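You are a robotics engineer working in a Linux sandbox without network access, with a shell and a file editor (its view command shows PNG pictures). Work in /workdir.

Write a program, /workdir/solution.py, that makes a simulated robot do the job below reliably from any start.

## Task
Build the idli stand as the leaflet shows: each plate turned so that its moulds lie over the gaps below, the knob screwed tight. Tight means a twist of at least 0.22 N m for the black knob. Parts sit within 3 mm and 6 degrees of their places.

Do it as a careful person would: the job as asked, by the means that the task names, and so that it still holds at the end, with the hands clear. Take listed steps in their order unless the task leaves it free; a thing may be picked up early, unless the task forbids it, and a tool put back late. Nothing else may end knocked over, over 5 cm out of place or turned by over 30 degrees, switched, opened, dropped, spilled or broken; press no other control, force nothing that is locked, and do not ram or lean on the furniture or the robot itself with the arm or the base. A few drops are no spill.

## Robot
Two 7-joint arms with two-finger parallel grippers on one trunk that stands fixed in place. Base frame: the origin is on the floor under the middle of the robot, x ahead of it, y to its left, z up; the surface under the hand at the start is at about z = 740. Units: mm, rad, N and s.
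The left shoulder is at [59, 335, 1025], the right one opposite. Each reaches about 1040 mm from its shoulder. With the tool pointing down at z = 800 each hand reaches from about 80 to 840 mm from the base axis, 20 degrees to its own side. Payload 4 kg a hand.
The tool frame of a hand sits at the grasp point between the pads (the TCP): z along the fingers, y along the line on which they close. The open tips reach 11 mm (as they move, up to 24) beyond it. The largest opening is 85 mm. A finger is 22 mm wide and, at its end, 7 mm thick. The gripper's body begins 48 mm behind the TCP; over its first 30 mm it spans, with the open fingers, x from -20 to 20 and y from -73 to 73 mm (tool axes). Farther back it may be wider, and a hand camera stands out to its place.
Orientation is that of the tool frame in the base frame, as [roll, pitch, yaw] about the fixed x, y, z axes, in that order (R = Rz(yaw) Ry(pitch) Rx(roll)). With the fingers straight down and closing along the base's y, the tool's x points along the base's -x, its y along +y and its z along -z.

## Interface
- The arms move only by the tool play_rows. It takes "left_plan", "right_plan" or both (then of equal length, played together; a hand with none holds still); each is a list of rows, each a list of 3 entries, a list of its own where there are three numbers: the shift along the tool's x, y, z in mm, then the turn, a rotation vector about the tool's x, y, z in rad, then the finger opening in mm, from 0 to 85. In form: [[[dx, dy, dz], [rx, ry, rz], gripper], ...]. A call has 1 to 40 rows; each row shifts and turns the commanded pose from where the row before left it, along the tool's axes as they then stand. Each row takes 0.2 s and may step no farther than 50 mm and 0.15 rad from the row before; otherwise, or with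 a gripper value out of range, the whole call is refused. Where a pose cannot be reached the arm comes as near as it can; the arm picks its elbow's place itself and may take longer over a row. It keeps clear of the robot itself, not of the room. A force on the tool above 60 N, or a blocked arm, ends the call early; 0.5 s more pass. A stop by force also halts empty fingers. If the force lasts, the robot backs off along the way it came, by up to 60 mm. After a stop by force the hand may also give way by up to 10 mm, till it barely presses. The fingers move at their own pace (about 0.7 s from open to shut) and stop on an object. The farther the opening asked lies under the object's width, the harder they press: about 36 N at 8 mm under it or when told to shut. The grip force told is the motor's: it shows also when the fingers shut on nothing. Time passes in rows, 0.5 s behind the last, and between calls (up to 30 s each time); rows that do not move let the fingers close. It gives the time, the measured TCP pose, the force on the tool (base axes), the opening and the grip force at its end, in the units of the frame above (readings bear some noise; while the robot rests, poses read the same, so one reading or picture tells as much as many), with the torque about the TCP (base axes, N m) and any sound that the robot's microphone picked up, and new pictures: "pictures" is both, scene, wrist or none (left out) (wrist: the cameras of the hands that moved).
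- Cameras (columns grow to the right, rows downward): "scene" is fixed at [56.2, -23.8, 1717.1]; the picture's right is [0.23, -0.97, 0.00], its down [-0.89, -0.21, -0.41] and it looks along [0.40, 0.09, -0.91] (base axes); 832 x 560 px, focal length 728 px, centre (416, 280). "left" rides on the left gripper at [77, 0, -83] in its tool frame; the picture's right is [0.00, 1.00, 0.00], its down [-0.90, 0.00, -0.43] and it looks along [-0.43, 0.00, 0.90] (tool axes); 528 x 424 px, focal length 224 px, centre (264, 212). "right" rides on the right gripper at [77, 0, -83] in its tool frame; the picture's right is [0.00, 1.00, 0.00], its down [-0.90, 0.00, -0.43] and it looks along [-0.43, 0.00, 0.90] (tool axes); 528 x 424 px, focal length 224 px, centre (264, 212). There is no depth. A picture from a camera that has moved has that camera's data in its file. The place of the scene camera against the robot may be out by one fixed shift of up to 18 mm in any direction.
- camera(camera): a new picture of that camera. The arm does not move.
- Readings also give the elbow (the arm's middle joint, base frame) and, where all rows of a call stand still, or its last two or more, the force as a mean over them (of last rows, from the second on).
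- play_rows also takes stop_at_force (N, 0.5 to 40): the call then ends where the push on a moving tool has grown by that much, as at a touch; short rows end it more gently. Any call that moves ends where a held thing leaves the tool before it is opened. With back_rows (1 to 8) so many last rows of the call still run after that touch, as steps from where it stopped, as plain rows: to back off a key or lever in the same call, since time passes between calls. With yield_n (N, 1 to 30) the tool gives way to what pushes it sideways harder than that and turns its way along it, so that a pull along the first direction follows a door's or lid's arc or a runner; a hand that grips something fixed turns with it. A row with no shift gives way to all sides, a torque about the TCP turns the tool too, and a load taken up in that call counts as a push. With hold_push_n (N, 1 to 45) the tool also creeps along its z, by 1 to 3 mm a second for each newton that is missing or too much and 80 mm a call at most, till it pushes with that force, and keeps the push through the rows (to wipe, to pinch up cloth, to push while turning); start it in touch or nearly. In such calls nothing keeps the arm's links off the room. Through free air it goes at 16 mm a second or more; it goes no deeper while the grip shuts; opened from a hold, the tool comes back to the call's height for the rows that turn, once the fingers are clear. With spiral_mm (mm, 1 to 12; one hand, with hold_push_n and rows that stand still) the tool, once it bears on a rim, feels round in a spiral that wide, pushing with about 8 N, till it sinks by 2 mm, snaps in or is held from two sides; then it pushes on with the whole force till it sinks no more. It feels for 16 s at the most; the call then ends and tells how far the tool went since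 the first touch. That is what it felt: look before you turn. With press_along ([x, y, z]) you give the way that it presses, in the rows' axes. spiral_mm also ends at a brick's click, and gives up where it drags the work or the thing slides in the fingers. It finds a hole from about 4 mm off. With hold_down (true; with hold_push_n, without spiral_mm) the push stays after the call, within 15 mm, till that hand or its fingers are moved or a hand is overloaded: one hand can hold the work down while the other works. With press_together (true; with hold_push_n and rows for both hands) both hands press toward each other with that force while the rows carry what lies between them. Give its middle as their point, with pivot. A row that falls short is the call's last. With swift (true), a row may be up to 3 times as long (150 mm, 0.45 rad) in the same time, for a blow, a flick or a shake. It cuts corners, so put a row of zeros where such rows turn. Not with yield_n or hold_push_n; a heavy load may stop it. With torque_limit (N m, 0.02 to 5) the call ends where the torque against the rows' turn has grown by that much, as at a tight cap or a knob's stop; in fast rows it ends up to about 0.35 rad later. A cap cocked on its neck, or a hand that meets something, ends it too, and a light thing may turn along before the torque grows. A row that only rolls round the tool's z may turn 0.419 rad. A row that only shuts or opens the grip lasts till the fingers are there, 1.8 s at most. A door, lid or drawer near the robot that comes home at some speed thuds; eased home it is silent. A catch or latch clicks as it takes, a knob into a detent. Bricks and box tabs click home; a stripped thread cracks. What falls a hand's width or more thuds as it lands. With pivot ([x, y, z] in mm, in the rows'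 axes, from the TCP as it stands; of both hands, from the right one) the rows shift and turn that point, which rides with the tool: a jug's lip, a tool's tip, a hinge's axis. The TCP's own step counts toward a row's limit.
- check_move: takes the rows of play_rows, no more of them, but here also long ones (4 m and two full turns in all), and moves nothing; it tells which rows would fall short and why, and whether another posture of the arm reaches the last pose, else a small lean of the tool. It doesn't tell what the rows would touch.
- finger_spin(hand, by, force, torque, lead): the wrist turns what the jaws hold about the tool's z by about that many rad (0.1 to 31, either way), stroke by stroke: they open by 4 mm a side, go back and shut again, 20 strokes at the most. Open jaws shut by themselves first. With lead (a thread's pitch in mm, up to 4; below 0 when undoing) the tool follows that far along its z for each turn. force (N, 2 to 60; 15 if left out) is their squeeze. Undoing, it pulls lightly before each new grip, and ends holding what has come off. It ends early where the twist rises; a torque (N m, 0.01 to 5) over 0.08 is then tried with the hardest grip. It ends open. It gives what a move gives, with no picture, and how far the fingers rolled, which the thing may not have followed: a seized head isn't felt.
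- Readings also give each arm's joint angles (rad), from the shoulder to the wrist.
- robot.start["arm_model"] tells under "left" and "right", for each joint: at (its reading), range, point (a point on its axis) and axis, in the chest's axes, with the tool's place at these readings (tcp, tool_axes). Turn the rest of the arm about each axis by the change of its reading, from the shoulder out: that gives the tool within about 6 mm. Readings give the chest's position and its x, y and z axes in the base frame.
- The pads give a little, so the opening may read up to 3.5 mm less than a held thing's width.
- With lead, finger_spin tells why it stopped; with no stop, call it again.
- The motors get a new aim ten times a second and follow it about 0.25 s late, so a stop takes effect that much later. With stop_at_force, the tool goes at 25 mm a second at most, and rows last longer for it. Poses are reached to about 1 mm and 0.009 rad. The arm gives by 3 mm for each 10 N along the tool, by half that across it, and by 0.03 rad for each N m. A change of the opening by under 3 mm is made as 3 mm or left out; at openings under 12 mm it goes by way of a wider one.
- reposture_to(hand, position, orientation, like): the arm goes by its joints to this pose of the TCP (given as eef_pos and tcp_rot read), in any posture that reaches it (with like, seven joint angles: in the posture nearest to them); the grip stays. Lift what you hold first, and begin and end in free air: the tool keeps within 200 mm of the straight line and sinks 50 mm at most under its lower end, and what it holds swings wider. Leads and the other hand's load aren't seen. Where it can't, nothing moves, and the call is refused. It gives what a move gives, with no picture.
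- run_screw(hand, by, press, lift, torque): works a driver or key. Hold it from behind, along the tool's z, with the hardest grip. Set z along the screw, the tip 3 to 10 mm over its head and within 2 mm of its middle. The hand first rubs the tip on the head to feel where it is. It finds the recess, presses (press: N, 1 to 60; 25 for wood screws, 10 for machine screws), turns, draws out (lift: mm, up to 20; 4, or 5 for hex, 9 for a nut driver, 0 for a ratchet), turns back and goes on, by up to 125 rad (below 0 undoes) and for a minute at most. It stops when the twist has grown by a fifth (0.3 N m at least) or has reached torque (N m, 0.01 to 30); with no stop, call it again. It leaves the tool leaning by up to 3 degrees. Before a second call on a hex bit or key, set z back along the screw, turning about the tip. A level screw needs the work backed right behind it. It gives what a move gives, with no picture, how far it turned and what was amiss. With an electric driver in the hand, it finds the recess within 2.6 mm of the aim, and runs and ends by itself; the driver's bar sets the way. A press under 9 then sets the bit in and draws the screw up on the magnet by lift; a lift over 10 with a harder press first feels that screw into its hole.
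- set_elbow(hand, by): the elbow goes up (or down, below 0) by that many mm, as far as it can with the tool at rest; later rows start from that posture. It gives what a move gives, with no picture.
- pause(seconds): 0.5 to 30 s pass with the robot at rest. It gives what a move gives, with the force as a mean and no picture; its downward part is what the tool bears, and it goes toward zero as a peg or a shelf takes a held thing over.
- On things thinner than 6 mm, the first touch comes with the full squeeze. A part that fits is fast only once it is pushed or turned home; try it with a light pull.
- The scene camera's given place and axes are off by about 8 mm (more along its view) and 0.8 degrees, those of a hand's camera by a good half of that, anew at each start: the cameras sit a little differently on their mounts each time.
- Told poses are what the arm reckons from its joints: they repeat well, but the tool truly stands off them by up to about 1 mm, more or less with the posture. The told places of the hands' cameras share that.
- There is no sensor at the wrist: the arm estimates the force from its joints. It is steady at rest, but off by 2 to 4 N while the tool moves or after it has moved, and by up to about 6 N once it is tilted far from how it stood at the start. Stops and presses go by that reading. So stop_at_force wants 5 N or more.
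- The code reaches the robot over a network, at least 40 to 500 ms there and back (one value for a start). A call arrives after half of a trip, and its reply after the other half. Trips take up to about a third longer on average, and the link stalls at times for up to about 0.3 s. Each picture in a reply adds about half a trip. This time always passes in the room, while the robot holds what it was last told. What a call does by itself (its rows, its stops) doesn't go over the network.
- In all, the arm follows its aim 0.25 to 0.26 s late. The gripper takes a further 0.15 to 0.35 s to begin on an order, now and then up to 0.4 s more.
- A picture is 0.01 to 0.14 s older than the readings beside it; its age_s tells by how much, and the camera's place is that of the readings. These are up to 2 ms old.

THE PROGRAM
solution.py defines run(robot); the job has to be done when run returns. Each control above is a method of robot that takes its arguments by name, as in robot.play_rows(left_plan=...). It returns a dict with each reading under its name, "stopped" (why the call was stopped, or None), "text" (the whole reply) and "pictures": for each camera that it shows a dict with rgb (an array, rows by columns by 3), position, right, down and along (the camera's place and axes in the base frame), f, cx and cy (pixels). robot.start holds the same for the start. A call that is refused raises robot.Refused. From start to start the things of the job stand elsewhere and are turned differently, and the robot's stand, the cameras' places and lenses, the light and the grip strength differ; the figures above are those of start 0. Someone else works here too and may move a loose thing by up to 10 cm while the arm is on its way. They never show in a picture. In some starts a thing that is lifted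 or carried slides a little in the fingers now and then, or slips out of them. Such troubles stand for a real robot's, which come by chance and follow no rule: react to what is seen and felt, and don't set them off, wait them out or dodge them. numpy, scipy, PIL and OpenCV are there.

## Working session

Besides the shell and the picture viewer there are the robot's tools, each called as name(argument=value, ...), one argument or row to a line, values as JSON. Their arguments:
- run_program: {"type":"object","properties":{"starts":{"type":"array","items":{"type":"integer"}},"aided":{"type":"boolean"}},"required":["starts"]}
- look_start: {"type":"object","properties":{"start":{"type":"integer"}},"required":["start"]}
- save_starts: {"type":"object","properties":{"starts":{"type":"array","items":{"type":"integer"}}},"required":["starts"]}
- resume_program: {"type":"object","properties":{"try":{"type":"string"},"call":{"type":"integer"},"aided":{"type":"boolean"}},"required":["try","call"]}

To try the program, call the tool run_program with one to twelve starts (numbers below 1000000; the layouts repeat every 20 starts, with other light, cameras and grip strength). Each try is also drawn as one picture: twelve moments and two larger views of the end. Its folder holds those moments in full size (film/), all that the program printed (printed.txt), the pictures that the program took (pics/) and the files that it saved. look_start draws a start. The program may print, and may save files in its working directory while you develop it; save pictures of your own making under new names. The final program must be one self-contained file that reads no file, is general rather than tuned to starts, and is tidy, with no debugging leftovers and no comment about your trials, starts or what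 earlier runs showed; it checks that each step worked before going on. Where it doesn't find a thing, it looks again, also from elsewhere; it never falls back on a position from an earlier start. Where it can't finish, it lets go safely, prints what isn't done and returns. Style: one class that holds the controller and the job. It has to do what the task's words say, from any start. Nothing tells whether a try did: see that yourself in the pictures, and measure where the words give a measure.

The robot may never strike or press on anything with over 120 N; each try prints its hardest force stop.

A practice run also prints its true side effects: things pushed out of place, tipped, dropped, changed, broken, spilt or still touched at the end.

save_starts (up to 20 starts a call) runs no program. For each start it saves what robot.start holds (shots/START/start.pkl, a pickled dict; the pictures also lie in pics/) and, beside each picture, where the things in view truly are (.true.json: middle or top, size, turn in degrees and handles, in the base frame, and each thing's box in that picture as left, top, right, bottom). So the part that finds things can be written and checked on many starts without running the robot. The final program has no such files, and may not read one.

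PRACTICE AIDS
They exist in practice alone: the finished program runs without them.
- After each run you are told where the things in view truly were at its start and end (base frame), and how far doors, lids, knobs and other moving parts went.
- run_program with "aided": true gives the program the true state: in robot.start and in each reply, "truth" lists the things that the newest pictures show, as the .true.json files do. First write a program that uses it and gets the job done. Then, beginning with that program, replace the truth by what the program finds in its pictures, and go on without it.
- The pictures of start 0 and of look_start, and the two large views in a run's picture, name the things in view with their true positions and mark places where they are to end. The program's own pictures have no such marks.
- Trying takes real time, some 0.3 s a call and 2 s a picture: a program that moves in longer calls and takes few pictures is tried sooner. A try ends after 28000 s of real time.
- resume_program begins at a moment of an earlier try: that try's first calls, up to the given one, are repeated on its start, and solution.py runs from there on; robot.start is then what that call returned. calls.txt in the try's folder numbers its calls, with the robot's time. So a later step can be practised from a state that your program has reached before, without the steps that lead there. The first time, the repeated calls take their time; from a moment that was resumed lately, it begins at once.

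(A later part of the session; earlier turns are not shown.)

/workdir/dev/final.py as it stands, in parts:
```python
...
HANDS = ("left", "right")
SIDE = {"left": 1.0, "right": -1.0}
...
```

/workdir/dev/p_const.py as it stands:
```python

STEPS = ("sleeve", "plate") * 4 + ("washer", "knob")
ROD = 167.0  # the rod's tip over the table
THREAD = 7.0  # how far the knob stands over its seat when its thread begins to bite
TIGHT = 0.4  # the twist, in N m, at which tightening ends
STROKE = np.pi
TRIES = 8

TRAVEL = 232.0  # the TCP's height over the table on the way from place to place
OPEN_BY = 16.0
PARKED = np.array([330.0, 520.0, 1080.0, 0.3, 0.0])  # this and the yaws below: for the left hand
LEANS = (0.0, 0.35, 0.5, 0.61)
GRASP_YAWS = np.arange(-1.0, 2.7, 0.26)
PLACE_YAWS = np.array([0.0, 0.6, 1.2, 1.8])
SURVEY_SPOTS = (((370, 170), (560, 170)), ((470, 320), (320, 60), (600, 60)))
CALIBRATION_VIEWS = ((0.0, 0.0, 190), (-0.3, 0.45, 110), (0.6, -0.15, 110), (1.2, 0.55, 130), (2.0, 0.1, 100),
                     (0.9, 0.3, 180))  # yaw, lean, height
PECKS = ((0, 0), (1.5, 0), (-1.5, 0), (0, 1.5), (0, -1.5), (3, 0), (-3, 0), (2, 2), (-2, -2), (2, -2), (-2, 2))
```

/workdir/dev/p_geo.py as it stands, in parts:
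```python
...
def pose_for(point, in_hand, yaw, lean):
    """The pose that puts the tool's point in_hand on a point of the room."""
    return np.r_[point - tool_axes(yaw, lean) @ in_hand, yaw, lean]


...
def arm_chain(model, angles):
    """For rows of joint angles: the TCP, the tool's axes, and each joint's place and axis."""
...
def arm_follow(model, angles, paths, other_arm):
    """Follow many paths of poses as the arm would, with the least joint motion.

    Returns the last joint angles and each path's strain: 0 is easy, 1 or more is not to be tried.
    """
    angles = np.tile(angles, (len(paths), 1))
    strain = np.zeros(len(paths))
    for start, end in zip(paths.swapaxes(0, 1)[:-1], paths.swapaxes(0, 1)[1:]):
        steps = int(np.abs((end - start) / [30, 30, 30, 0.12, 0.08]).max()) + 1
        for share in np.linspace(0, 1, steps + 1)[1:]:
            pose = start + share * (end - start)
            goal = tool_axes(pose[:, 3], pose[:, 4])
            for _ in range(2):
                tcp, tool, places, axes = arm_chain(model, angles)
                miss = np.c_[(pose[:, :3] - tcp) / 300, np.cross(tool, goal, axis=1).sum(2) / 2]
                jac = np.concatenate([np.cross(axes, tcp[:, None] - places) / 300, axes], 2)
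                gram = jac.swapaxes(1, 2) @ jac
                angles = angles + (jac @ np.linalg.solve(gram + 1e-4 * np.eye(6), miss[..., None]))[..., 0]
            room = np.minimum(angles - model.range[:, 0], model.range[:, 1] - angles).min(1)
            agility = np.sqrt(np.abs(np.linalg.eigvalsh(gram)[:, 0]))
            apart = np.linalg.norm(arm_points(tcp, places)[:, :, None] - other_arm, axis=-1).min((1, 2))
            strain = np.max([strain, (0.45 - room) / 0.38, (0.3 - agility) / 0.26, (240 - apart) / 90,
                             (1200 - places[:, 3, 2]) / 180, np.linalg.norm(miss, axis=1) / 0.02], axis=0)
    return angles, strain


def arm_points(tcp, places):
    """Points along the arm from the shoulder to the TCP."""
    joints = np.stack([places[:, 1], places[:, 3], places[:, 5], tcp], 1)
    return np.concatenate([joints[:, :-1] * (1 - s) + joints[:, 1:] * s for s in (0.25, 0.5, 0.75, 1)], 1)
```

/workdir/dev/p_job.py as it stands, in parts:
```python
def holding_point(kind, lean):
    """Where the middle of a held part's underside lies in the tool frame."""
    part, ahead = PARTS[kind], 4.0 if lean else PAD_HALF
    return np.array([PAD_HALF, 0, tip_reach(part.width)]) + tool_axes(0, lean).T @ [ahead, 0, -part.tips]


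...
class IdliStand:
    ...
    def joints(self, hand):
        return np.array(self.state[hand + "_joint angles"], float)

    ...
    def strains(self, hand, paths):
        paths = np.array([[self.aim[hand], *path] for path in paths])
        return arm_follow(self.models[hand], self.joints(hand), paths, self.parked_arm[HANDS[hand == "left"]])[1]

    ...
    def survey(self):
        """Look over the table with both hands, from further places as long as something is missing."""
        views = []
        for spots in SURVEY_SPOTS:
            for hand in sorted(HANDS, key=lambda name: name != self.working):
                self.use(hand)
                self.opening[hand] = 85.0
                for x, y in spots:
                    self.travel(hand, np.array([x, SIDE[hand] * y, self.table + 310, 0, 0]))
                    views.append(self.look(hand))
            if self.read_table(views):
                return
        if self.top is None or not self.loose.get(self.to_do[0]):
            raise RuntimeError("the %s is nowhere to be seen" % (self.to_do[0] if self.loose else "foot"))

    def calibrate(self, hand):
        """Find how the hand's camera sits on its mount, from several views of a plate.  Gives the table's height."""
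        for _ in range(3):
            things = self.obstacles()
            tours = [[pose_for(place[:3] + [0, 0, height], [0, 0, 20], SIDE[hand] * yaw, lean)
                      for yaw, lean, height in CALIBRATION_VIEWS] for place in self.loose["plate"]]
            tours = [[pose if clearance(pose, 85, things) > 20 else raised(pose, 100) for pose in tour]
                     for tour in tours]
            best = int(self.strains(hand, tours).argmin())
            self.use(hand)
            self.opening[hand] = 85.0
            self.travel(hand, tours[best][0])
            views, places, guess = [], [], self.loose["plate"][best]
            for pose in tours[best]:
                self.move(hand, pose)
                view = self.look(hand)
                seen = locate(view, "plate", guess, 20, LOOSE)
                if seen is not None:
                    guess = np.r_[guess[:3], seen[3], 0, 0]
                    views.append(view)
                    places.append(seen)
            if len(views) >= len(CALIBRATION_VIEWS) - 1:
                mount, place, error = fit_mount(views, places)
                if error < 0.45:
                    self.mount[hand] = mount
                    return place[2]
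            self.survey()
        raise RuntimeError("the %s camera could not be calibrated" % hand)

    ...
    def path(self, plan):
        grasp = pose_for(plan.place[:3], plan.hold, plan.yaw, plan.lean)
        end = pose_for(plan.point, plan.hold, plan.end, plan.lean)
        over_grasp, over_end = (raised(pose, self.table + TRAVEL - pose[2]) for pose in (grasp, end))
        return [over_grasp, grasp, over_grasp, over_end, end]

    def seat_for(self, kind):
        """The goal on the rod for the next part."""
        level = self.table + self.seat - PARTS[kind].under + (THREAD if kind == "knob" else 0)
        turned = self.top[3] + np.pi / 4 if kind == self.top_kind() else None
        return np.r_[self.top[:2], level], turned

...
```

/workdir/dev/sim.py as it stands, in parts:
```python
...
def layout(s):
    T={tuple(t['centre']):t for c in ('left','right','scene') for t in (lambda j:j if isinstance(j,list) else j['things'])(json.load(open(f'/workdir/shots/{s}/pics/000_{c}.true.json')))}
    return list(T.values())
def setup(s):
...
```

```bash
cd /workdir/dev && cat sim.py p_dbg.py u.py v.py mk.sh; ls /workdir /workdir/runs
```

```text
# offline check of the planner on the 20 layouts, with true places
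import pickle,json,sys,time
exec(open('/workdir/dev/final.py').read())
np.set_printoptions(suppress=True,linewidth=200,precision=2)
KIND={'spacer sleeve':'sleeve','idli plate':'plate','red washer':'washer','black knob':'knob','idli stand foot':'foot'}
class R: pass
def nearest(model,pose,like):
    q=like.copy()
    for it in range(60):
        tcp,tool,places,axes=arm_chain(model,q[None]); goal=tool_axes(pose[3],pose[4])
        miss=np.r_[(pose[:3]-tcp[0])/300,np.cross(tool[0],goal,axis=0).sum(1)/2]
        J=np.concatenate([np.cross(axes[0],tcp[0]-places[0])/300,axes[0]],1).T; Ji=np.linalg.pinv(J)
        q=q+0.5*(Ji@miss+(np.eye(7)-Ji@J)@(like-q))
    return q
def layout(s):
    T={tuple(t['centre']):t for c in ('left','right','scene') for t in (lambda j:j if isinstance(j,list) else j['things'])(json.load(open(f'/workdir/shots/{s}/pics/000_{c}.true.json')))}
    return list(T.values())
def setup(s):
    r=R(); r.start=dict(pickle.load(open(f'/workdir/shots/{s}/start.pkl','rb'))); J=IdliStand(r); T=layout(s)
    def park(h):
        pose=PARKED*[1,SIDE[h],1,SIDE[h],1]; q=nearest(J.models[h],pose,EASY_POSTURE); J.state[h+'_joint angles']=q; J.aim[h]=pose
        tcp,_,pl,_=arm_chain(J.models[h],q[None]); J.parked_arm[h]=arm_points(tcp,pl)[0]; J.working=None
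    J.park=park; park('left'); park('right')
    for t in T:
        if t['name'] in KIND: J.loose.setdefault(KIND[t['name']],[]).append(np.r_[t['centre'][:2],740,np.radians(t['yaw']),0,0])
    J.top=J.loose.pop('foot')[0]
    V=[make_view(r.start['pictures'][h]) for h in HANDS]
    L=[t for t in T if t['name']=='leaflet']; lx=min(t['centre'][0] for t in L)-100
    J.clutter=np.array([[lx+d,y,740+min(45+2.7*d,270)] for d in range(0,150,12) for y in range(-500,500,12)],float)
    J.room=np.full(MAP.shape[:2],100.); J.room[(MAP[...,0]<240)|(MAP[...,0]>lx-50)]=0
    return J
def follow(J,h,path):
    q,st=arm_follow(J.models[h],J.joints(h),np.array([[J.aim[h],*path]]),J.parked_arm[HANDS[h=='left']]); J.state[h+'_joint angles']=q[0]; J.aim[h]=path[-1]; return st[0]
if __name__=='__main__':
  for s in map(int,sys.argv[1:]) if sys.argv[1:] else range(20):
    J=setup(s); out=[]; t0=time.time()
    cal=[]
    for h in HANDS:
        tours=[[pose_for(p[:3]+[0,0,ht],[0,0,20],SIDE[h]*y,l) for y,l,ht in CALIBRATION_VIEWS] for p in J.loose['plate']]
        cal.append(J.strains(h,tours).min()); cal.append(J.strains(h,[[np.array([x,SIDE[h]*y,1050,0,0]) for sp in SURVEY_SPOTS for x,y in sp]])[0])
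    def do(p):
        J.use(p.hand); P=J.path(p); follow(J,p.hand,P+[P[3]]); J.loose[p.kind]=[o for o in J.loose[p.kind] if o is not p.place]
    def aside(kind,places):
        p=J.plan(kind,places,J.free_spots(kind))
        if p is None: out.append('NOASIDE'); return False
        do(p); J.loose[kind].append(np.r_[p.point,p.place[3]+p.end-p.yaw,0,0]); out.append(f'[aside {kind[0]} {p.strain:.1f}]'); return True
    J.move_aside=aside; J.survey=lambda:None
    while J.to_do:
        kind=J.to_do[0]
        if not J.loose.get(kind): out.append('miss'); break
        p=J.plan(kind,J.loose[kind],[J.seat_for(kind)])
        if p is None and J.working: J.park(J.working); out.append('park'); continue
        if p is None:
            if len(out)<20 and aside(kind,J.loose[kind]): continue
            break
        seat,turned=J.seat_for(kind); do(p); out.append(f'{kind[0]}{p.hand[0].upper()}{p.lean:.1f}/{p.strain:.1f}')
        J.to_do.pop(0)
        if kind!='knob': J.seat+=PARTS[kind].height-PARTS[kind].under
        if kind=='plate': J.top=np.r_[seat,p.place[3]+p.end-p.yaw,0,0]
        if len(J.to_do)==9: J.make_room()
    hold=holding_point('knob',0); o=[]
    for h in HANDS:
        pt=J.seat_for('knob')[0]; yaws=SIDE[h]*np.arange(.4,2.4,.2)+STROKE/2
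        o.append(J.strains(h,[[pose_for(pt+[0,0,up],hold,y-t,0) for up,t in ((60,0),(0,0),(0,STROKE))] for y in yaws]).min())
    print(s,J.top[:2],np.round(cal,1),' '.join(out),np.round(o,1),round(time.time()-t0))


# ---- development wrapper
import pickle as _pk, sys as _sys, time as _tm
class _Log:
    def __init__(s, robot):
        s._r = robot; s.Refused = robot.Refused; s.start = robot.start; s.log = [('start', {}, s._pack(robot.start), [])]
    def _pack(s, r):
        r = dict(r); r['pictures'] = {k: dict(v, rgb=cv2.imencode('.png', v['rgb'])[1].tobytes()) for k, v in (r.get('pictures') or {}).items()}
        return r
    def __getattr__(s, n):
        f = getattr(s._r, n)
        def call(**k):
            fr = _sys._getframe(1); st = []
            while fr and fr.f_code.co_name != 'run': st.append(fr.f_code.co_name); fr = fr.f_back
            r = f(**k); s.log.append((n, k, s._pack(r), st[::-1])); return r
        return call
_run = run
def run(robot):
    w = _Log(robot)
    try: _run(w)
    finally: _pk.dump(w.log, open('log.pkl', 'wb'))
import pickle,numpy as np,cv2
from PIL import Image,ImageDraw
def load(run): return pickle.load(open(f'/workdir/runs/{run}/log.pkl','rb'))
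def sheet(ims,out,cols=3,scale=1.0,gamma=1.0,labels=None):
    o=[]
    for k,i in enumerate(ims):
        if gamma!=1: i=(255*(i/255.)**gamma).astype(np.uint8)
        i=Image.fromarray(np.ascontiguousarray(i)); i=i.resize((int(i.width*scale),int(i.height*scale)),Image.BICUBIC).convert('RGB')
        if labels: ImageDraw.Draw(i).text((3,3),str(labels[k]),fill=(255,255,0))
        o.append(i)
    w=max(i.width for i in o);h=max(i.height for i in o); rows=(len(o)+cols-1)//cols
    im=Image.new('RGB',(w*cols,h*rows))
    for k,i in enumerate(o): im.paste(i,((k%cols)*w,(k//cols)*h))
    im.save(out)
def ray(P,u,v):
    d=P['along']+P['right']*(u-P['cx'])/P['f']+P['down']*(v-P['cy'])/P['f']; return d
def hit(P,u,v,ax,val):
    d=ray(P,u,v); return P['position']+d*(val-P['position'][ax])/d[ax]
def proj(P,X):
    X=np.asarray(X,float)-P['position']; z=X@P['along']
    return np.stack([P['cx']+P['f']*(X@P['right'])/z,P['cy']+P['f']*(X@P['down'])/z],-1)
from scipy.spatial.transform import Rotation as Rot
from scipy import ndimage as ni
from scipy.optimize import least_squares
def cal(P,e):
    A=np.c_[P['right'],P['down'],P['along']]; B=A@Rot.from_rotvec(e[3:6]).as_matrix()
    Q=dict(P); Q['position']=P['position']+A@e[:3]; Q['right'],Q['down'],Q['along']=B.T
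    return Q
def circ(c,r,n=72,a=None):
    if a is None: a=np.arange(n)*2*np.pi/n
    return np.c_[c[0]+r*np.cos(a),c[1]+r*np.sin(a),np.full(len(a),c[2])]
def overlay(P,curves,center,w,s,gamma=0.6):
    x,y=np.round(proj(P,center)).astype(int)
    im=cv2.copyMakeBorder(P['rgb'],300,300,300,300,0)[y-w+300:y+w+300,x-w+300:x+w+300]
    im=(255*(im/255.)**gamma).astype(np.uint8)
    im=cv2.resize(im,None,fx=s,fy=s,interpolation=cv2.INTER_CUBIC)
    for C in curves:
        for p in (proj(P,C)-[x-w,y-w])*s-.5:
            cv2.circle(im,tuple(int(round(v)) for v in p),1,(255,255,0),-1)
    return im
def pics(run,path=None):
    L=pickle.load(open(path or f'/workdir/runs/{run}/log.pkl','rb')); out=[]; st=L[0][2]
    for i,(n,k,r,fr) in enumerate(L):
        if 'clock' in r: st=r
        for c,P in r.get('pictures',{}).items():
            P=dict(P); P['rgb']=cv2.imdecode(np.frombuffer(P['rgb'],np.uint8),1); P.update(i=i,cam=c,st=st,fr=fr,truth=r.get('truth')); out.append(P)
    return out
import pickle,time,sys
from u import pics,sheet,load
src=''.join(open('/workdir/dev/'+f).read() for f in ('p_head.py','p_geo.py','p_vis.py')); exec(src)
np.set_printoptions(suppress=True,linewidth=200,precision=2)
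KIND={'spacer sleeve':'sleeve','idli plate':'plate','red washer':'washer','black knob':'knob','idli stand foot':'foot'}
def show(view,kind,place,w=None,size=400):
    rows,ways=outline_in(view,kind,place); px=project(view,placed(rows[:,:3],place))
    if len(px)==0: return np.zeros((size,size,3),np.uint8)
    c=np.round((px.max(0)+px.min(0))/2).astype(int); w=w or int((px.max(0)-px.min(0)).max()*.6+12)
    im=cv2.copyMakeBorder(view.rgb,400,400,400,400,0)[c[1]-w+400:c[1]+w+400,c[0]-w+400:c[0]+w+400]
    s=size/(2*w); im=cv2.resize((255*(im/255.)**.65).astype(np.uint8),(size,size),interpolation=cv2.INTER_CUBIC)
    for p in (px-c+w+.5)*s-.5: cv2.circle(im,tuple(int(round(v)) for v in p),1,(255,255,0),-1)
    return im
cd /workdir/dev; cat p_head.py p_const.py p_geo.py p_vis.py p_job.py > final.py; cat final.py p_dbg.py > ../solution.py; python -m py_compile ../solution.py && wc -l final.py
/workdir:
__pycache__
dev
pics
runs
shots
solution.py
start0

/workdir/runs:
002_start0
003_start0
004_start0
005_start0
006_start0
007_start1
007_start2
007_start3
007_start4
007_start5
007_start6
008_start0
009_start0
```

```bash
cd /workdir/dev && cat > d1.py <<'E'
from sim import *
J=setup(0)
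for h in HANDS:
    m=J.models[h]; q=J.joints(h)
    print(h,m.range.T,'\n',q)
    tcp,tool,places,axes=arm_chain(m,q[None]); print(tcp,places[0])
    jac=np.concatenate([np.cross(axes,tcp[:,None]-places)/300,axes],2); gram=jac.swapaxes(1,2)@jac
    print('agil',np.sqrt(np.linalg.eigvalsh(gram)[:,0]))
    print('apart',np.linalg.norm(arm_points(tcp,places)[:,:,None]-J.parked_arm[HANDS[h=='left']],axis=-1).min())
    print(J.strains(h,[[J.aim[h]+[1,0,0,0,0]]]))
E
python d1.py
```

```text
left [[-3.05 -2.2  -3.05  0.03 -3.05 -2.04 -3.05]
 [ 3.05  2.2   3.05  2.53  3.05  2.04  3.05]] 
 [-0.83  0.06 -0.22  1.69  0.01  1.39  3.44]
[[ 330.  520. 1080.]] [[  59.9   330.1   896.3 ]
 [  55.99  333.75 1024.7 ]
 [  59.37  346.88 1234.76]
 [  71.09  350.43 1444.85]
 [ 243.87  461.31 1408.16]
 [ 329.92  520.19 1389.5 ]
 [ 330.04  519.98 1222.1 ]]
agil [0.44]
apart 675.63072214658
[2.2]
right [[-3.05 -2.2  -3.05  0.03 -3.05 -2.04 -3.05]
 [ 3.05  2.2   3.05  2.53  3.05  2.04  3.05]] 
 [-0.83  0.06 -0.22  1.69  0.01  1.39  3.44]
[[ 330. -520. 1080.]] [[  59.9  -329.9   896.3 ]
 [  55.92 -333.5  1024.7 ]
 [  59.4  -346.75 1234.74]
 [  71.12 -350.35 1444.86]
 [ 243.86 -461.34 1408.21]
 [ 329.89 -520.21 1389.5 ]
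 [ 329.98 -520.01 1222.1 ]]
agil [0.44]
apart 675.63072214658
[2.2]
```

```bash
cd /workdir/dev && python - <<'E'
import re
s=open('p_const.py').read()
s=s.replace("[330.0, 520.0, 1080.0, 0.3, 0.0]","[360.0, 480.0, 1080.0, 1.2, 0.0]")
s=s.replace("SURVEY_SPOTS = (((370, 170), (560, 170)), ((470, 320), (320, 60), (600, 60)))","SURVEY_SPOTS = (((370, 170, 0), (560, 170, 0)), ((470, 320, 0.6), (320, 60, 0), (600, 60, 0)))  # x, y, yaw")
open('p_const.py','w').write(s)
s=open('p_job.py').read()
s=s.replace("for x, y in spots:","for x, y, yaw in spots:").replace("np.array([x, SIDE[hand] * y, self.table + 310, 0, 0])","np.array([x, SIDE[hand] * y, self.table + 310, SIDE[hand] * yaw, 0])")
open('p_job.py','w').write(s)
s=open('sim.py').read()
s=s.replace("np.array([x,SIDE[h]*y,1050,0,0]) for sp in SURVEY_SPOTS for x,y in sp","np.array([x,SIDE[h]*y,1050,SIDE[h]*w,0]) for sp in SURVEY_SPOTS for x,y,w in sp")
s=s.replace("lx=min(t['centre'][0] for t in L)-100","lx=min([t['centre'][0] for t in L]+[880])-100")
open('sim.py','w').write(s)
E
sh mk.sh; timeout 560 python sim.py 0 1 2 3
```

```text
923 final.py
0 [509. -12.] [1.2 0.4 1.4 0.4] sL0.6/0.3 pL0.6/0.2 sL0.6/0.2 pL0.5/0.2 sL0.5/0.2 pL0.0/0.2 sL0.0/0.3 pR0.0/0.3 wR0.3/0.3 kR0.0/0.3 [0.2 0.1] 5
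1 [416.  -2.] [1.3 0.4 1.  0.4] sR0.6/0.4 pR0.6/0.2 sR0.6/0.2 pR0.5/0.2 sR0.5/0.3 pR0.0/0.2 sR0.0/0.3 pL0.0/0.4 wL0.0/0.2 kL0.0/0.3 [0.1 0.2] 4
2 [508. -45.] [1.  0.4 0.8 0.4] sL0.6/0.3 pL0.6/0.2 sL0.6/0.2 pL0.5/0.2 sL0.5/0.2 pR0.0/0.2 sR0.3/0.2 pR0.3/0.2 wR0.3/0.2 park NOASIDE [0.2 0.2] 5
3 [475.  96.] [0.8 0.4 1.4 0.4] sL0.6/0.3 [aside w 0.3] pL0.6/0.2 sL0.6/0.3 pL0.5/0.2 sL0.5/0.2 pL0.0/0.2 sL0.3/0.2 pR0.0/0.2 wR0.0/0.2 kR0.0/0.3 [0.1 0.1] 6
```

```bash
cd /workdir/dev && python - <<'E'
s=open('p_const.py').read()
s=s.replace("""((0.0, 0.0, 190), (-0.3, 0.45, 110), (0.6, -0.15, 110), (1.2, 0.55, 130), (2.0, 0.1, 100),
                     (0.9, 0.3, 180))""","""((0.6, 0.0, 190), (0.4, 0.45, 110), (1.1, -0.15, 110), (1.7, 0.5, 130), (2.5, 0.1, 100),
                     (1.4, 0.3, 180))""")
open('p_const.py','w').write(s)
E
sh mk.sh; timeout 560 python sim.py; python - <<'E'
import sys; sys.path.insert(0,'/workdir/dev')
from sim import *
for t in layout(2): print(t['name'],t['centre'],t.get('size'),t.get('yaw'))
E
```

```text
923 final.py
0 [509. -12.] [1.4 0.4 1.3 0.4] sL0.6/0.3 pL0.6/0.2 sL0.6/0.2 pL0.5/0.2 sL0.5/0.2 pL0.0/0.2 sL0.0/0.3 pR0.0/0.3 wR0.3/0.3 kR0.0/0.3 [0.2 0.1] 4
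1 [416.  -2.] [1.2 0.4 1.3 0.4] sR0.6/0.4 pR0.6/0.2 sR0.6/0.2 pR0.5/0.2 sR0.5/0.3 pR0.0/0.2 sR0.0/0.3 pL0.0/0.4 wL0.0/0.2 kL0.0/0.3 [0.1 0.2] 4
2 [508. -45.] [1.2 0.4 1.5 0.4] sL0.6/0.3 pL0.6/0.2 sL0.6/0.2 pL0.5/0.2 sL0.5/0.2 pR0.0/0.2 sR0.3/0.2 pR0.3/0.2 wR0.3/0.2 park NOASIDE [0.2 0.2] 5
3 [475.  96.] [1.  0.4 0.8 0.4] sL0.6/0.3 [aside w 0.3] pL0.6/0.2 sL0.6/0.3 pL0.5/0.2 sL0.5/0.2 pL0.0/0.2 sL0.3/0.2 pR0.0/0.2 wR0.0/0.2 kR0.0/0.3 [0.1 0.1] 6
4 [441.  17.] [1.3 0.4 1.1 0.4] sL0.6/0.3 pL0.6/0.2 sL0.6/0.3 pL0.5/0.2 sR0.5/0.5 pR0.0/0.2 sR0.0/0.2 pL0.0/0.3 wL0.3/0.2 kL0.3/0.2 [0.1 0.2] 4
5 [557.  25.] [1.3 0.4 1.1 0.4] sL0.6/0.3 pL0.6/0.2 sL0.6/0.2 pL0.5/0.2 sL0.5/0.2 pR0.0/0.2 sR0.0/0.3 pR0.0/0.2 wR0.0/0.2 kR0.0/0.2 [0.2 0.1] 4
6 [537. 108.] [0.6 0.4 0.7 0.4] sL0.6/0.4 pL0.6/0.2 sL0.6/0.3 pL0.5/0.2 sL0.5/0.3 pL0.3/0.2 sL0.0/0.4 pL0.3/0.3 wL0.0/0.3 kL0.3/0.2 [0.1 0.5] 5
7 [455.  15.] [1.2 0.4 1.2 0.4] sR0.6/0.4 pR0.6/0.2 sR0.6/0.2 pR0.5/0.2 sR0.5/0.2 pR0.3/0.2 sR0.0/0.5 pL0.0/0.3 wR0.0/0.2 kR0.0/0.3 [0.1 0.1] 5
8 [583.  14.] [1.  0.4 1.2 0.4] sR0.6/0.4 [aside w 0.2] pR0.6/0.2 sR0.6/0.2 pR0.5/0.3 sR0.5/0.2 pL0.0/0.2 sL0.0/0.2 pL0.3/0.2 wL0.0/0.2 kL0.3/0.2 [0.3 0.3] 6
9 [473.  28.] [1.2 0.4 1.2 0.4] sL0.6/0.4 pL0.6/0.2 sL0.6/0.2 pL0.5/0.2 sL0.5/0.2 pL0.0/0.3 sR0.0/0.3 pR0.0/0.2 wR0.3/0.2 kL0.0/0.3 [0.1 0.2] 5
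10 [455. 100.] [0.7 0.4 0.7 0.4] sL0.6/0.3 [aside k 0.2] pL0.6/0.2 sL0.6/0.2 pL0.5/0.3 sL0.5/0.2 pL0.0/0.2 park NOASIDE [0.1 0.3] 4
11 [660.  -6.] [0.9 0.4 1.  0.4] sL0.6/0.2 pL0.6/0.2 sL0.6/0.2 pL0.5/0.2 sL0.5/0.2 pL0.5/0.2 sL0.3/0.2 pR0.3/0.2 wR0.3/0.2 kR0.3/0.2 [2.5 2.5] 5
12 [ 393. -117.] [0.7 0.4 1.6 0.4] sL0.6/0.2 pL0.6/0.2 sL0.6/0.3 pL0.5/0.2 sL0.5/0.3 pR0.0/0.3 sL0.0/0.5 pR0.3/0.2 wR0.3/0.2 kR0.6/0.3 [0.2 0.1] 5
13 [441.  25.] [1.1 0.4 1.1 0.4] sL0.6/0.4 [aside k 0.2] pL0.6/0.3 sL0.6/0.3 pL0.5/0.2 sL0.6/0.3 pL0.0/0.2 sL0.0/0.3 pR0.0/0.3 wR0.0/0.2 kL0.0/0.3 [0.1 0.2] 5
14 [503. 100.] [1.4 0.4 0.8 0.4] sR0.6/0.2 pR0.6/0.2 sR0.6/0.3 pR0.5/0.2 sR0.5/0.2 pR0.0/0.2 sL0.0/0.2 pL0.3/0.2 wL0.0/0.3 kL0.0/0.4 [0.1 0.4] 4
15 [548. -26.] [1.1 0.4 1.4 0.4] sR0.6/0.3 pR0.6/0.2 sR0.6/0.2 pR0.5/0.2 sR0.5/0.2 pL0.0/0.2 sL0.0/0.2 pL0.3/0.2 wL0.0/0.2 kR0.0/0.6 [0.2 0.1] 5
16 [507.  69.] [1.2 0.4 0.8 0.4] sL0.6/0.3 pL0.6/0.3 sL0.6/0.2 pL0.5/0.2 sL0.5/0.2 pL0.0/0.2 sR0.0/0.3 pR0.0/0.2 wR0.0/0.2 kR0.0/0.2 [0.1 0.1] 4
17 [613. -67.] [0.7 0.4 0.9 0.4] sR0.6/0.3 pR0.6/0.2 sR0.6/0.2 pR0.5/0.2 sR0.5/0.2 pR0.0/0.2 sR0.0/0.3 pR0.3/0.3 wR0.0/0.4 park NOASIDE [2.  0.2] 5
18 [621. -70.] [1.1 0.4 1.2 0.4] sL0.6/0.3 pL0.6/0.2 sL0.6/0.2 pL0.5/0.2 sL0.5/0.2 pL0.3/0.2 sL0.3/0.7 pR0.3/0.3 wR0.3/0.2 kR0.0/0.2 [3.2 0.2] 4
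19 [455.   0.] [1.3 0.4 1.2 0.4] sR0.6/0.4 [aside k 0.2] pR0.6/0.2 sR0.6/0.2 pR0.5/0.2 park [aside s 0.3] sR0.5/0.2 pL0.0/0.2 sL0.0/0.2 pL0.3/0.2 wL0.0/0.3 kR0.0/0.3 [0.1 0.1] 6
idli stand foot [508.0, -45.0, 823.0] [124.0, 124.0, 167.0] 90.0
spacer sleeve [312.0, -34.0, 751.0] [18.0, 18.0, 22.0] -82.0
idli plate [383.0, 199.0, 752.0] [160.0, 160.0, 25.0] -166.0
spacer sleeve [404.0, -117.0, 751.0] [18.0, 18.0, 22.0] -31.0
idli plate [370.0, -251.0, 752.0] [160.0, 160.0, 25.0] 93.0
spacer sleeve [514.0, 62.0, 751.0] [18.0, 18.0, 22.0] 71.0
idli plate [598.0, 236.0, 752.0] [160.0, 160.0, 25.0] 90.0
spacer sleeve [275.0, -81.0, 751.0] [18.0, 18.0, 22.0] 160.0
idli plate [588.0, -276.0, 752.0] [160.0, 160.0, 25.0] 122.0
red washer [455.0, 69.0, 742.0] [26.0, 26.0, 5.0] 121.0
black knob [570.0, 78.0, 755.0] [34.0, 34.0, 31.0] 143.0
chilli chutney [530.0, -481.0, 757.0] [46.0, 46.0, 26.0] -65.0
samosa [450.0, -480.0, 757.0] [51.0, 51.0, 27.0] 21.0
samosa [365.0, -481.0, 757.0] [51.0, 51.0, 27.0] 7.0
steel tray [445.0, -520.0, 745.0] [165.0, 270.0, 10.0] 90.0
mint chutney [530.0, -559.0, 757.0] [46.0, 46.0, 26.0] -90.0
```

```bash
cd /workdir/dev && cat > d1.py <<'E'
from sim import *
import sim
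def terms(J,h,path):
    model=J.models[h]; angles=J.joints(h)[None]; other=J.parked_arm[HANDS[h=='left']]; out=[]
    P=[J.aim[h],*path]
    for a,b in zip(P[:-1],P[1:]):
        angles,st=arm_follow(model,angles[0],np.array([[a,b]]),other)
        tcp,tool,places,axes=arm_chain(model,angles)
        jac=np.concatenate([np.cross(axes,tcp[:,None]-places)/300,axes],2); gram=jac.swapaxes(1,2)@jac
        print('  ',b,st,angles[0],'ag',np.sqrt(np.linalg.eigvalsh(gram)[:,0]),'el',places[0,3,2].round(),'ap',np.linalg.norm(arm_points(tcp,places)[:,:,None]-other,axis=-1).min().round())
if __name__=='__main__':
  J=setup(0)
  for p in J.loose['plate'][:4]:
    print(p); terms(J,'left',[pose_for(p[:3]+[0,0,ht],[0,0,20],y,l) for y,l,ht in CALIBRATION_VIEWS])
E
python d1.py
```

```text
[333.   221.   740.     1.83   0.     0.  ]
   [333.  221.  950.    0.6   0. ] [0.38] [-0.24  0.14 -0.68  2.09  0.11  0.95  2.04] ag [0.3] el 1442.0 ap 623.0
   [324.99 217.61 868.01   0.4    0.45] [1.48] [ 0.39  0.27 -0.55  2.5   1.16  0.64  0.79] ag [0.18] el 1431.0 ap 523.0
   [334.36 223.66 869.78   1.1   -0.15] [1.01] [-0.35  0.37 -0.71  2.21  0.15  0.67  1.6 ] ag [0.32] el 1418.0 ap 657.0
   [334.24 211.49 887.55   1.7    0.5 ] [0.59] [ 0.49  0.51 -0.34  1.95  0.48  1.19  0.33] ag [0.49] el 1394.0 ap 499.0
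   [334.6  219.81 859.9    2.5    0.1 ] [0.22] [ 0.21  0.35 -0.24  2.16  0.15  0.74  0.08] ag [0.36] el 1420.0 ap 618.0
   [332.   215.18 939.11   1.4    0.3 ] [0.15] [ 0.28  0.24 -0.47  2.04  0.41  1.09  0.76] ag [0.39] el 1434.0 ap 531.0
[ 316.   -232.    740.     -1.59    0.      0.  ]
   [ 316.  -232.   950.     0.6    0. ] [0.36] [ 0.88  0.91 -0.71  0.9   0.55  1.48  1.12] ag [0.28] el 1285.0 ap 253.0
   [ 307.99 -235.39  868.01    0.4     0.45] [1.18] [ 1.16  1.01 -0.51  1.02  0.86  1.44  1.02] ag [0.3] el 1252.0 ap 134.0
   [ 317.36 -229.34  869.78    1.1    -0.15] [0.91] [ 0.77  0.92 -0.67  1.19  0.46  1.09  0.65] ag [0.33] el 1284.0 ap 279.0
   [ 317.24 -241.51  887.55    1.7     0.5 ] [92.48] [ 1.18  1.35 -0.53  0.12  0.68  2.23  0.2 ] ag [0.05] el 1120.0 ap 143.0
   [ 317.6  -233.19  859.9     2.5     0.1 ] [32.26] [ 0.83  1.11 -0.88  0.89  0.7   1.47 -0.83] ag [0.27] el 1215.0 ap 229.0
   [ 315.   -237.82  939.11    1.4     0.3 ] [1.19] [ 1.16  1.24 -0.85  0.19  0.95  2.04  0.48] ag [0.07] el 1167.0 ap 164.0
[550.   231.   740.     1.29   0.     0.  ]
   [550.  231.  950.    0.6   0. ] [0.41] [-0.11  0.59 -0.5   1.45  0.29  1.18  2.1 ] ag [0.39] el 1377.0 ap 683.0
   [541.99 227.61 868.01   0.4    0.45] [1.28] [ 0.27  0.5  -0.18  1.99  0.93  0.52  1.53] ag [0.21] el 1394.0 ap 626.0
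   [551.36 233.66 869.78   1.1   -0.15] [1.4] [-0.15  0.71 -0.43  1.51  0.15  1.02  1.77] ag [0.39] el 1346.0 ap 688.0
   [551.24 221.49 887.55   1.7    0.5 ] [0.38] [0.47 0.79 0.01 1.31 0.41 1.35 0.83] ag [0.37] el 1319.0 ap 593.0
   [551.6  229.81 859.9    2.5    0.1 ] [0.17] [0.25 0.7  0.04 1.48 0.02 1.06 0.42] ag [0.39] el 1346.0 ap 656.0
   [549.   225.18 939.11   1.4    0.3 ] [0.08] [ 0.31  0.59 -0.13  1.45  0.39  1.21  1.16] ag [0.39] el 1375.0 ap 639.0
[ 532.  -213.   740.     2.3    0.     0. ]
   [ 532.  -213.   950.     0.6    0. ] [9.31] [ 0.89  1.3  -0.52 -0.11  0.52  1.92  1.72] ag [0.03] el 1140.0 ap 315.0
   [ 523.99 -216.39  868.01    0.4     0.45] [10.2] [ 0.96  1.15 -0.37  0.62  0.79  1.42  1.5 ] ag [0.2] el 1197.0 ap 215.0
   [ 533.36 -210.34  869.78    1.1    -0.15] [2.45] [ 0.9   1.53 -0.59 -0.45  0.49  1.95  1.35] ag [0.15] el 1047.0 ap 348.0
   [ 533.24 -222.51  887.55    1.7     0.5 ] [248.17] [-15.02   3.96 -12.22   0.05  11.3    3.31 -14.39] ag [0.01] el 738.0 ap 629.0
   [ 533.6  -214.19  859.9     2.5     0.1 ] [259.62] [ -8.62  -7.63  -3.3  -50.17  53.54  17.05  15.52] ag [0.03] el 1119.0 ap 326.0
   [ 531.   -218.82  939.11    1.4     0.3 ] [149.33] [ -8.5   -7.46  -3.24 -49.93  53.66  17.02  16.53] ag [0.11] el 1187.0 ap 251.0
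```

```bash
cd /workdir/dev && python - <<'E'
s=open('p_const.py').read()
s=s.replace("""((0.6, 0.0, 190), (0.4, 0.45, 110), (1.1, -0.15, 110), (1.7, 0.5, 130), (2.5, 0.1, 100),
                     (1.4, 0.3, 180))""","""((0.7, 0.0, 190), (0.6, -0.15, 110), (1.3, 0.45, 110), (2.0, 0.5, 130), (2.7, 0.05, 100),
                     (1.6, 0.25, 180))""")
open('p_const.py','w').write(s)
s=open('p_geo.py').read()
s=s.replace("for _ in range(2):\n                tcp, tool","for _ in range(3):\n                tcp, tool")
open('p_geo.py','w').write(s)
E
sh mk.sh; cat > d2.py <<'E'
from d1 import *
J=setup(11); hold=holding_point('knob',0); J.seat=154; pt=J.seat_for('knob')[0]
for h in HANDS:
  for y in SIDE[h]*np.array([0.4,1.2])+STROKE/2:
    print(h); terms(J,h,[pose_for(pt+[0,0,up],hold,y-t,0) for up,t in ((60,0),(0,0),(0,STROKE))])
for s in (10,17):
  print([(t['name'][:8],t['centre'][:2]) for t in layout(s)])
E
python d2.py; python sim.py 2 10 17 19
```

```text
923 final.py
left
   [660.    -6.   996.33   1.97   0.  ] [2.31] [ 0.51  1.18 -0.27  0.03  0.27  1.94  0.66] ag [0.01] el 1188.0 ap 558.0
   [660.    -6.   936.33   1.97   0.  ] [1.25] [ 0.46  1.11 -0.28  0.37  0.26  1.67  0.61] ag [0.13] el 1213.0 ap 561.0
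   [660.    -6.   936.33  -1.17   0.  ] [2.86] [ 0.42  1.14 -0.59  0.36  0.53  1.69  3.69] ag [0.13] el 1204.0 ap 561.0
left
   [660.    -6.   996.33   2.77   0.  ] [2.23] [ 0.51  1.17 -0.17  0.03  0.17  1.94 -0.14] ag [0.01] el 1189.0 ap 559.0
   [660.    -6.   936.33   2.77   0.  ] [1.25] [ 0.48  1.11 -0.18  0.37  0.16  1.67 -0.17] ag [0.13] el 1215.0 ap 561.0
   [660.    -6.   936.33  -0.37   0.  ] [0.8] [ 0.43  1.13 -0.49  0.37  0.45  1.69  2.91] ag [0.13] el 1207.0 ap 561.0
right
   [660.    -6.   996.33   1.17   0.  ] [3.35] [ 0.54  1.24 -0.65 -0.16  0.69  2.02  3.88] ag [0.05] el 1163.0 ap 569.0
   [660.    -6.   936.33   1.17   0.  ] [3.67] [ 0.62  1.43 -0.61 -0.47  0.71  2.09  4.  ] ag [0.16] el 1087.0 ap 553.0
   [660.    -6.   936.33  -1.97   0.  ] [3.37] [ 0.66  1.4  -0.88 -0.48  1.01  2.03  0.91] ag [0.16] el 1102.0 ap 534.0
right
   [660.    -6.   996.33   0.37   0.  ] [1.58] [ 0.53  1.23 -0.56 -0.12  0.58  2.01  3.05] ag [0.04] el 1168.0 ap 570.0
   [660.    -6.   936.33   0.37   0.  ] [2.51] [ 0.6   1.44 -0.52 -0.47  0.6   2.1   3.18] ag [0.16] el 1083.0 ap 561.0
   [660.    -6.   936.33  -2.77   0.  ] [2.53] [ 0.65  1.41 -0.81 -0.48  0.94  2.04  0.1 ] ag [0.16] el 1098.0 ap 538.0
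[('idli sta', [455.0, 100.0]), ('spacer s', [326.0, 78.0]), ('idli pla', [336.0, 286.0]), ('spacer s', [584.0, 146.0]), ('idli pla', [334.0, -126.0]), ('spacer s', [360.0, 128.0]), ('idli pla', [526.0, 330.0]), ('spacer s', [256.0, 155.0]), ('idli pla', [531.0, -97.0]), ('red wash', [300.0, 140.0]), ('black kn', [560.0, 98.0]), ('leaflet', [781.0, 156.0]), ('spice ti', [465.0, 590.0]), ('chilli c', [480.0, -331.0]), ('samosa', [400.0, -330.0]), ('samosa', [315.0, -331.0])]
[('idli sta', [613.0, -67.0]), ('spacer s', [514.0, -138.0]), ('idli pla', [372.0, 122.0]), ('spacer s', [425.0, -144.0]), ('idli pla', [346.0, -347.0]), ('spacer s', [562.0, -251.0]), ('idli pla', [583.0, 146.0]), ('spacer s', [516.0, -190.0]), ('idli pla', [567.0, -372.0]), ('red wash', [352.0, -111.0]), ('black kn', [634.0, -191.0]), ('chilli c', [530.0, -531.0]), ('samosa', [450.0, -530.0]), ('samosa', [366.0, -530.0]), ('leaflet', [833.0, -188.0]), ('steel tr', [445.0, -570.0])]
2 [508. -45.] [0.  0.3 0.  0.3] sR0.6/0.0 pR0.6/0.0 sR0.6/0.1 pR0.5/0.1 sR0.5/0.0 pR0.0/0.1 sL0.0/0.1 pL0.0/0.0 wL0.0/0.0 park NOASIDE [0. 0.] 6
10 [455. 100.] [0.  0.3 0.  0.3] sL0.6/0.1 [aside k 0.0] pL0.6/0.0 sL0.6/0.1 pL0.5/0.0 sL0.5/0.0 pL0.0/0.0 park NOASIDE [0. 0.] 5
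17 [613. -67.] [0.  0.3 0.  0.3] sR0.6/0.0 pR0.6/0.0 sR0.6/0.0 pR0.5/0.2 sR0.5/0.1 pR0.3/0.1 sR0.0/0.1 pR0.5/0.0 wR0.0/0.1 park NOASIDE [2.5 0.2] 6
19 [455.   0.] [0.  0.3 0.  0.3] sL0.6/0.1 [aside k 0.0] pL0.6/0.0 sL0.6/0.0 pL0.5/0.1 park [aside s 0.1] sR0.5/0.0 pL0.0/0.0 sL0.0/0.0 pL0.3/0.2 wL0.0/0.0 kL0.0/0.0 [0. 0.] 7
```

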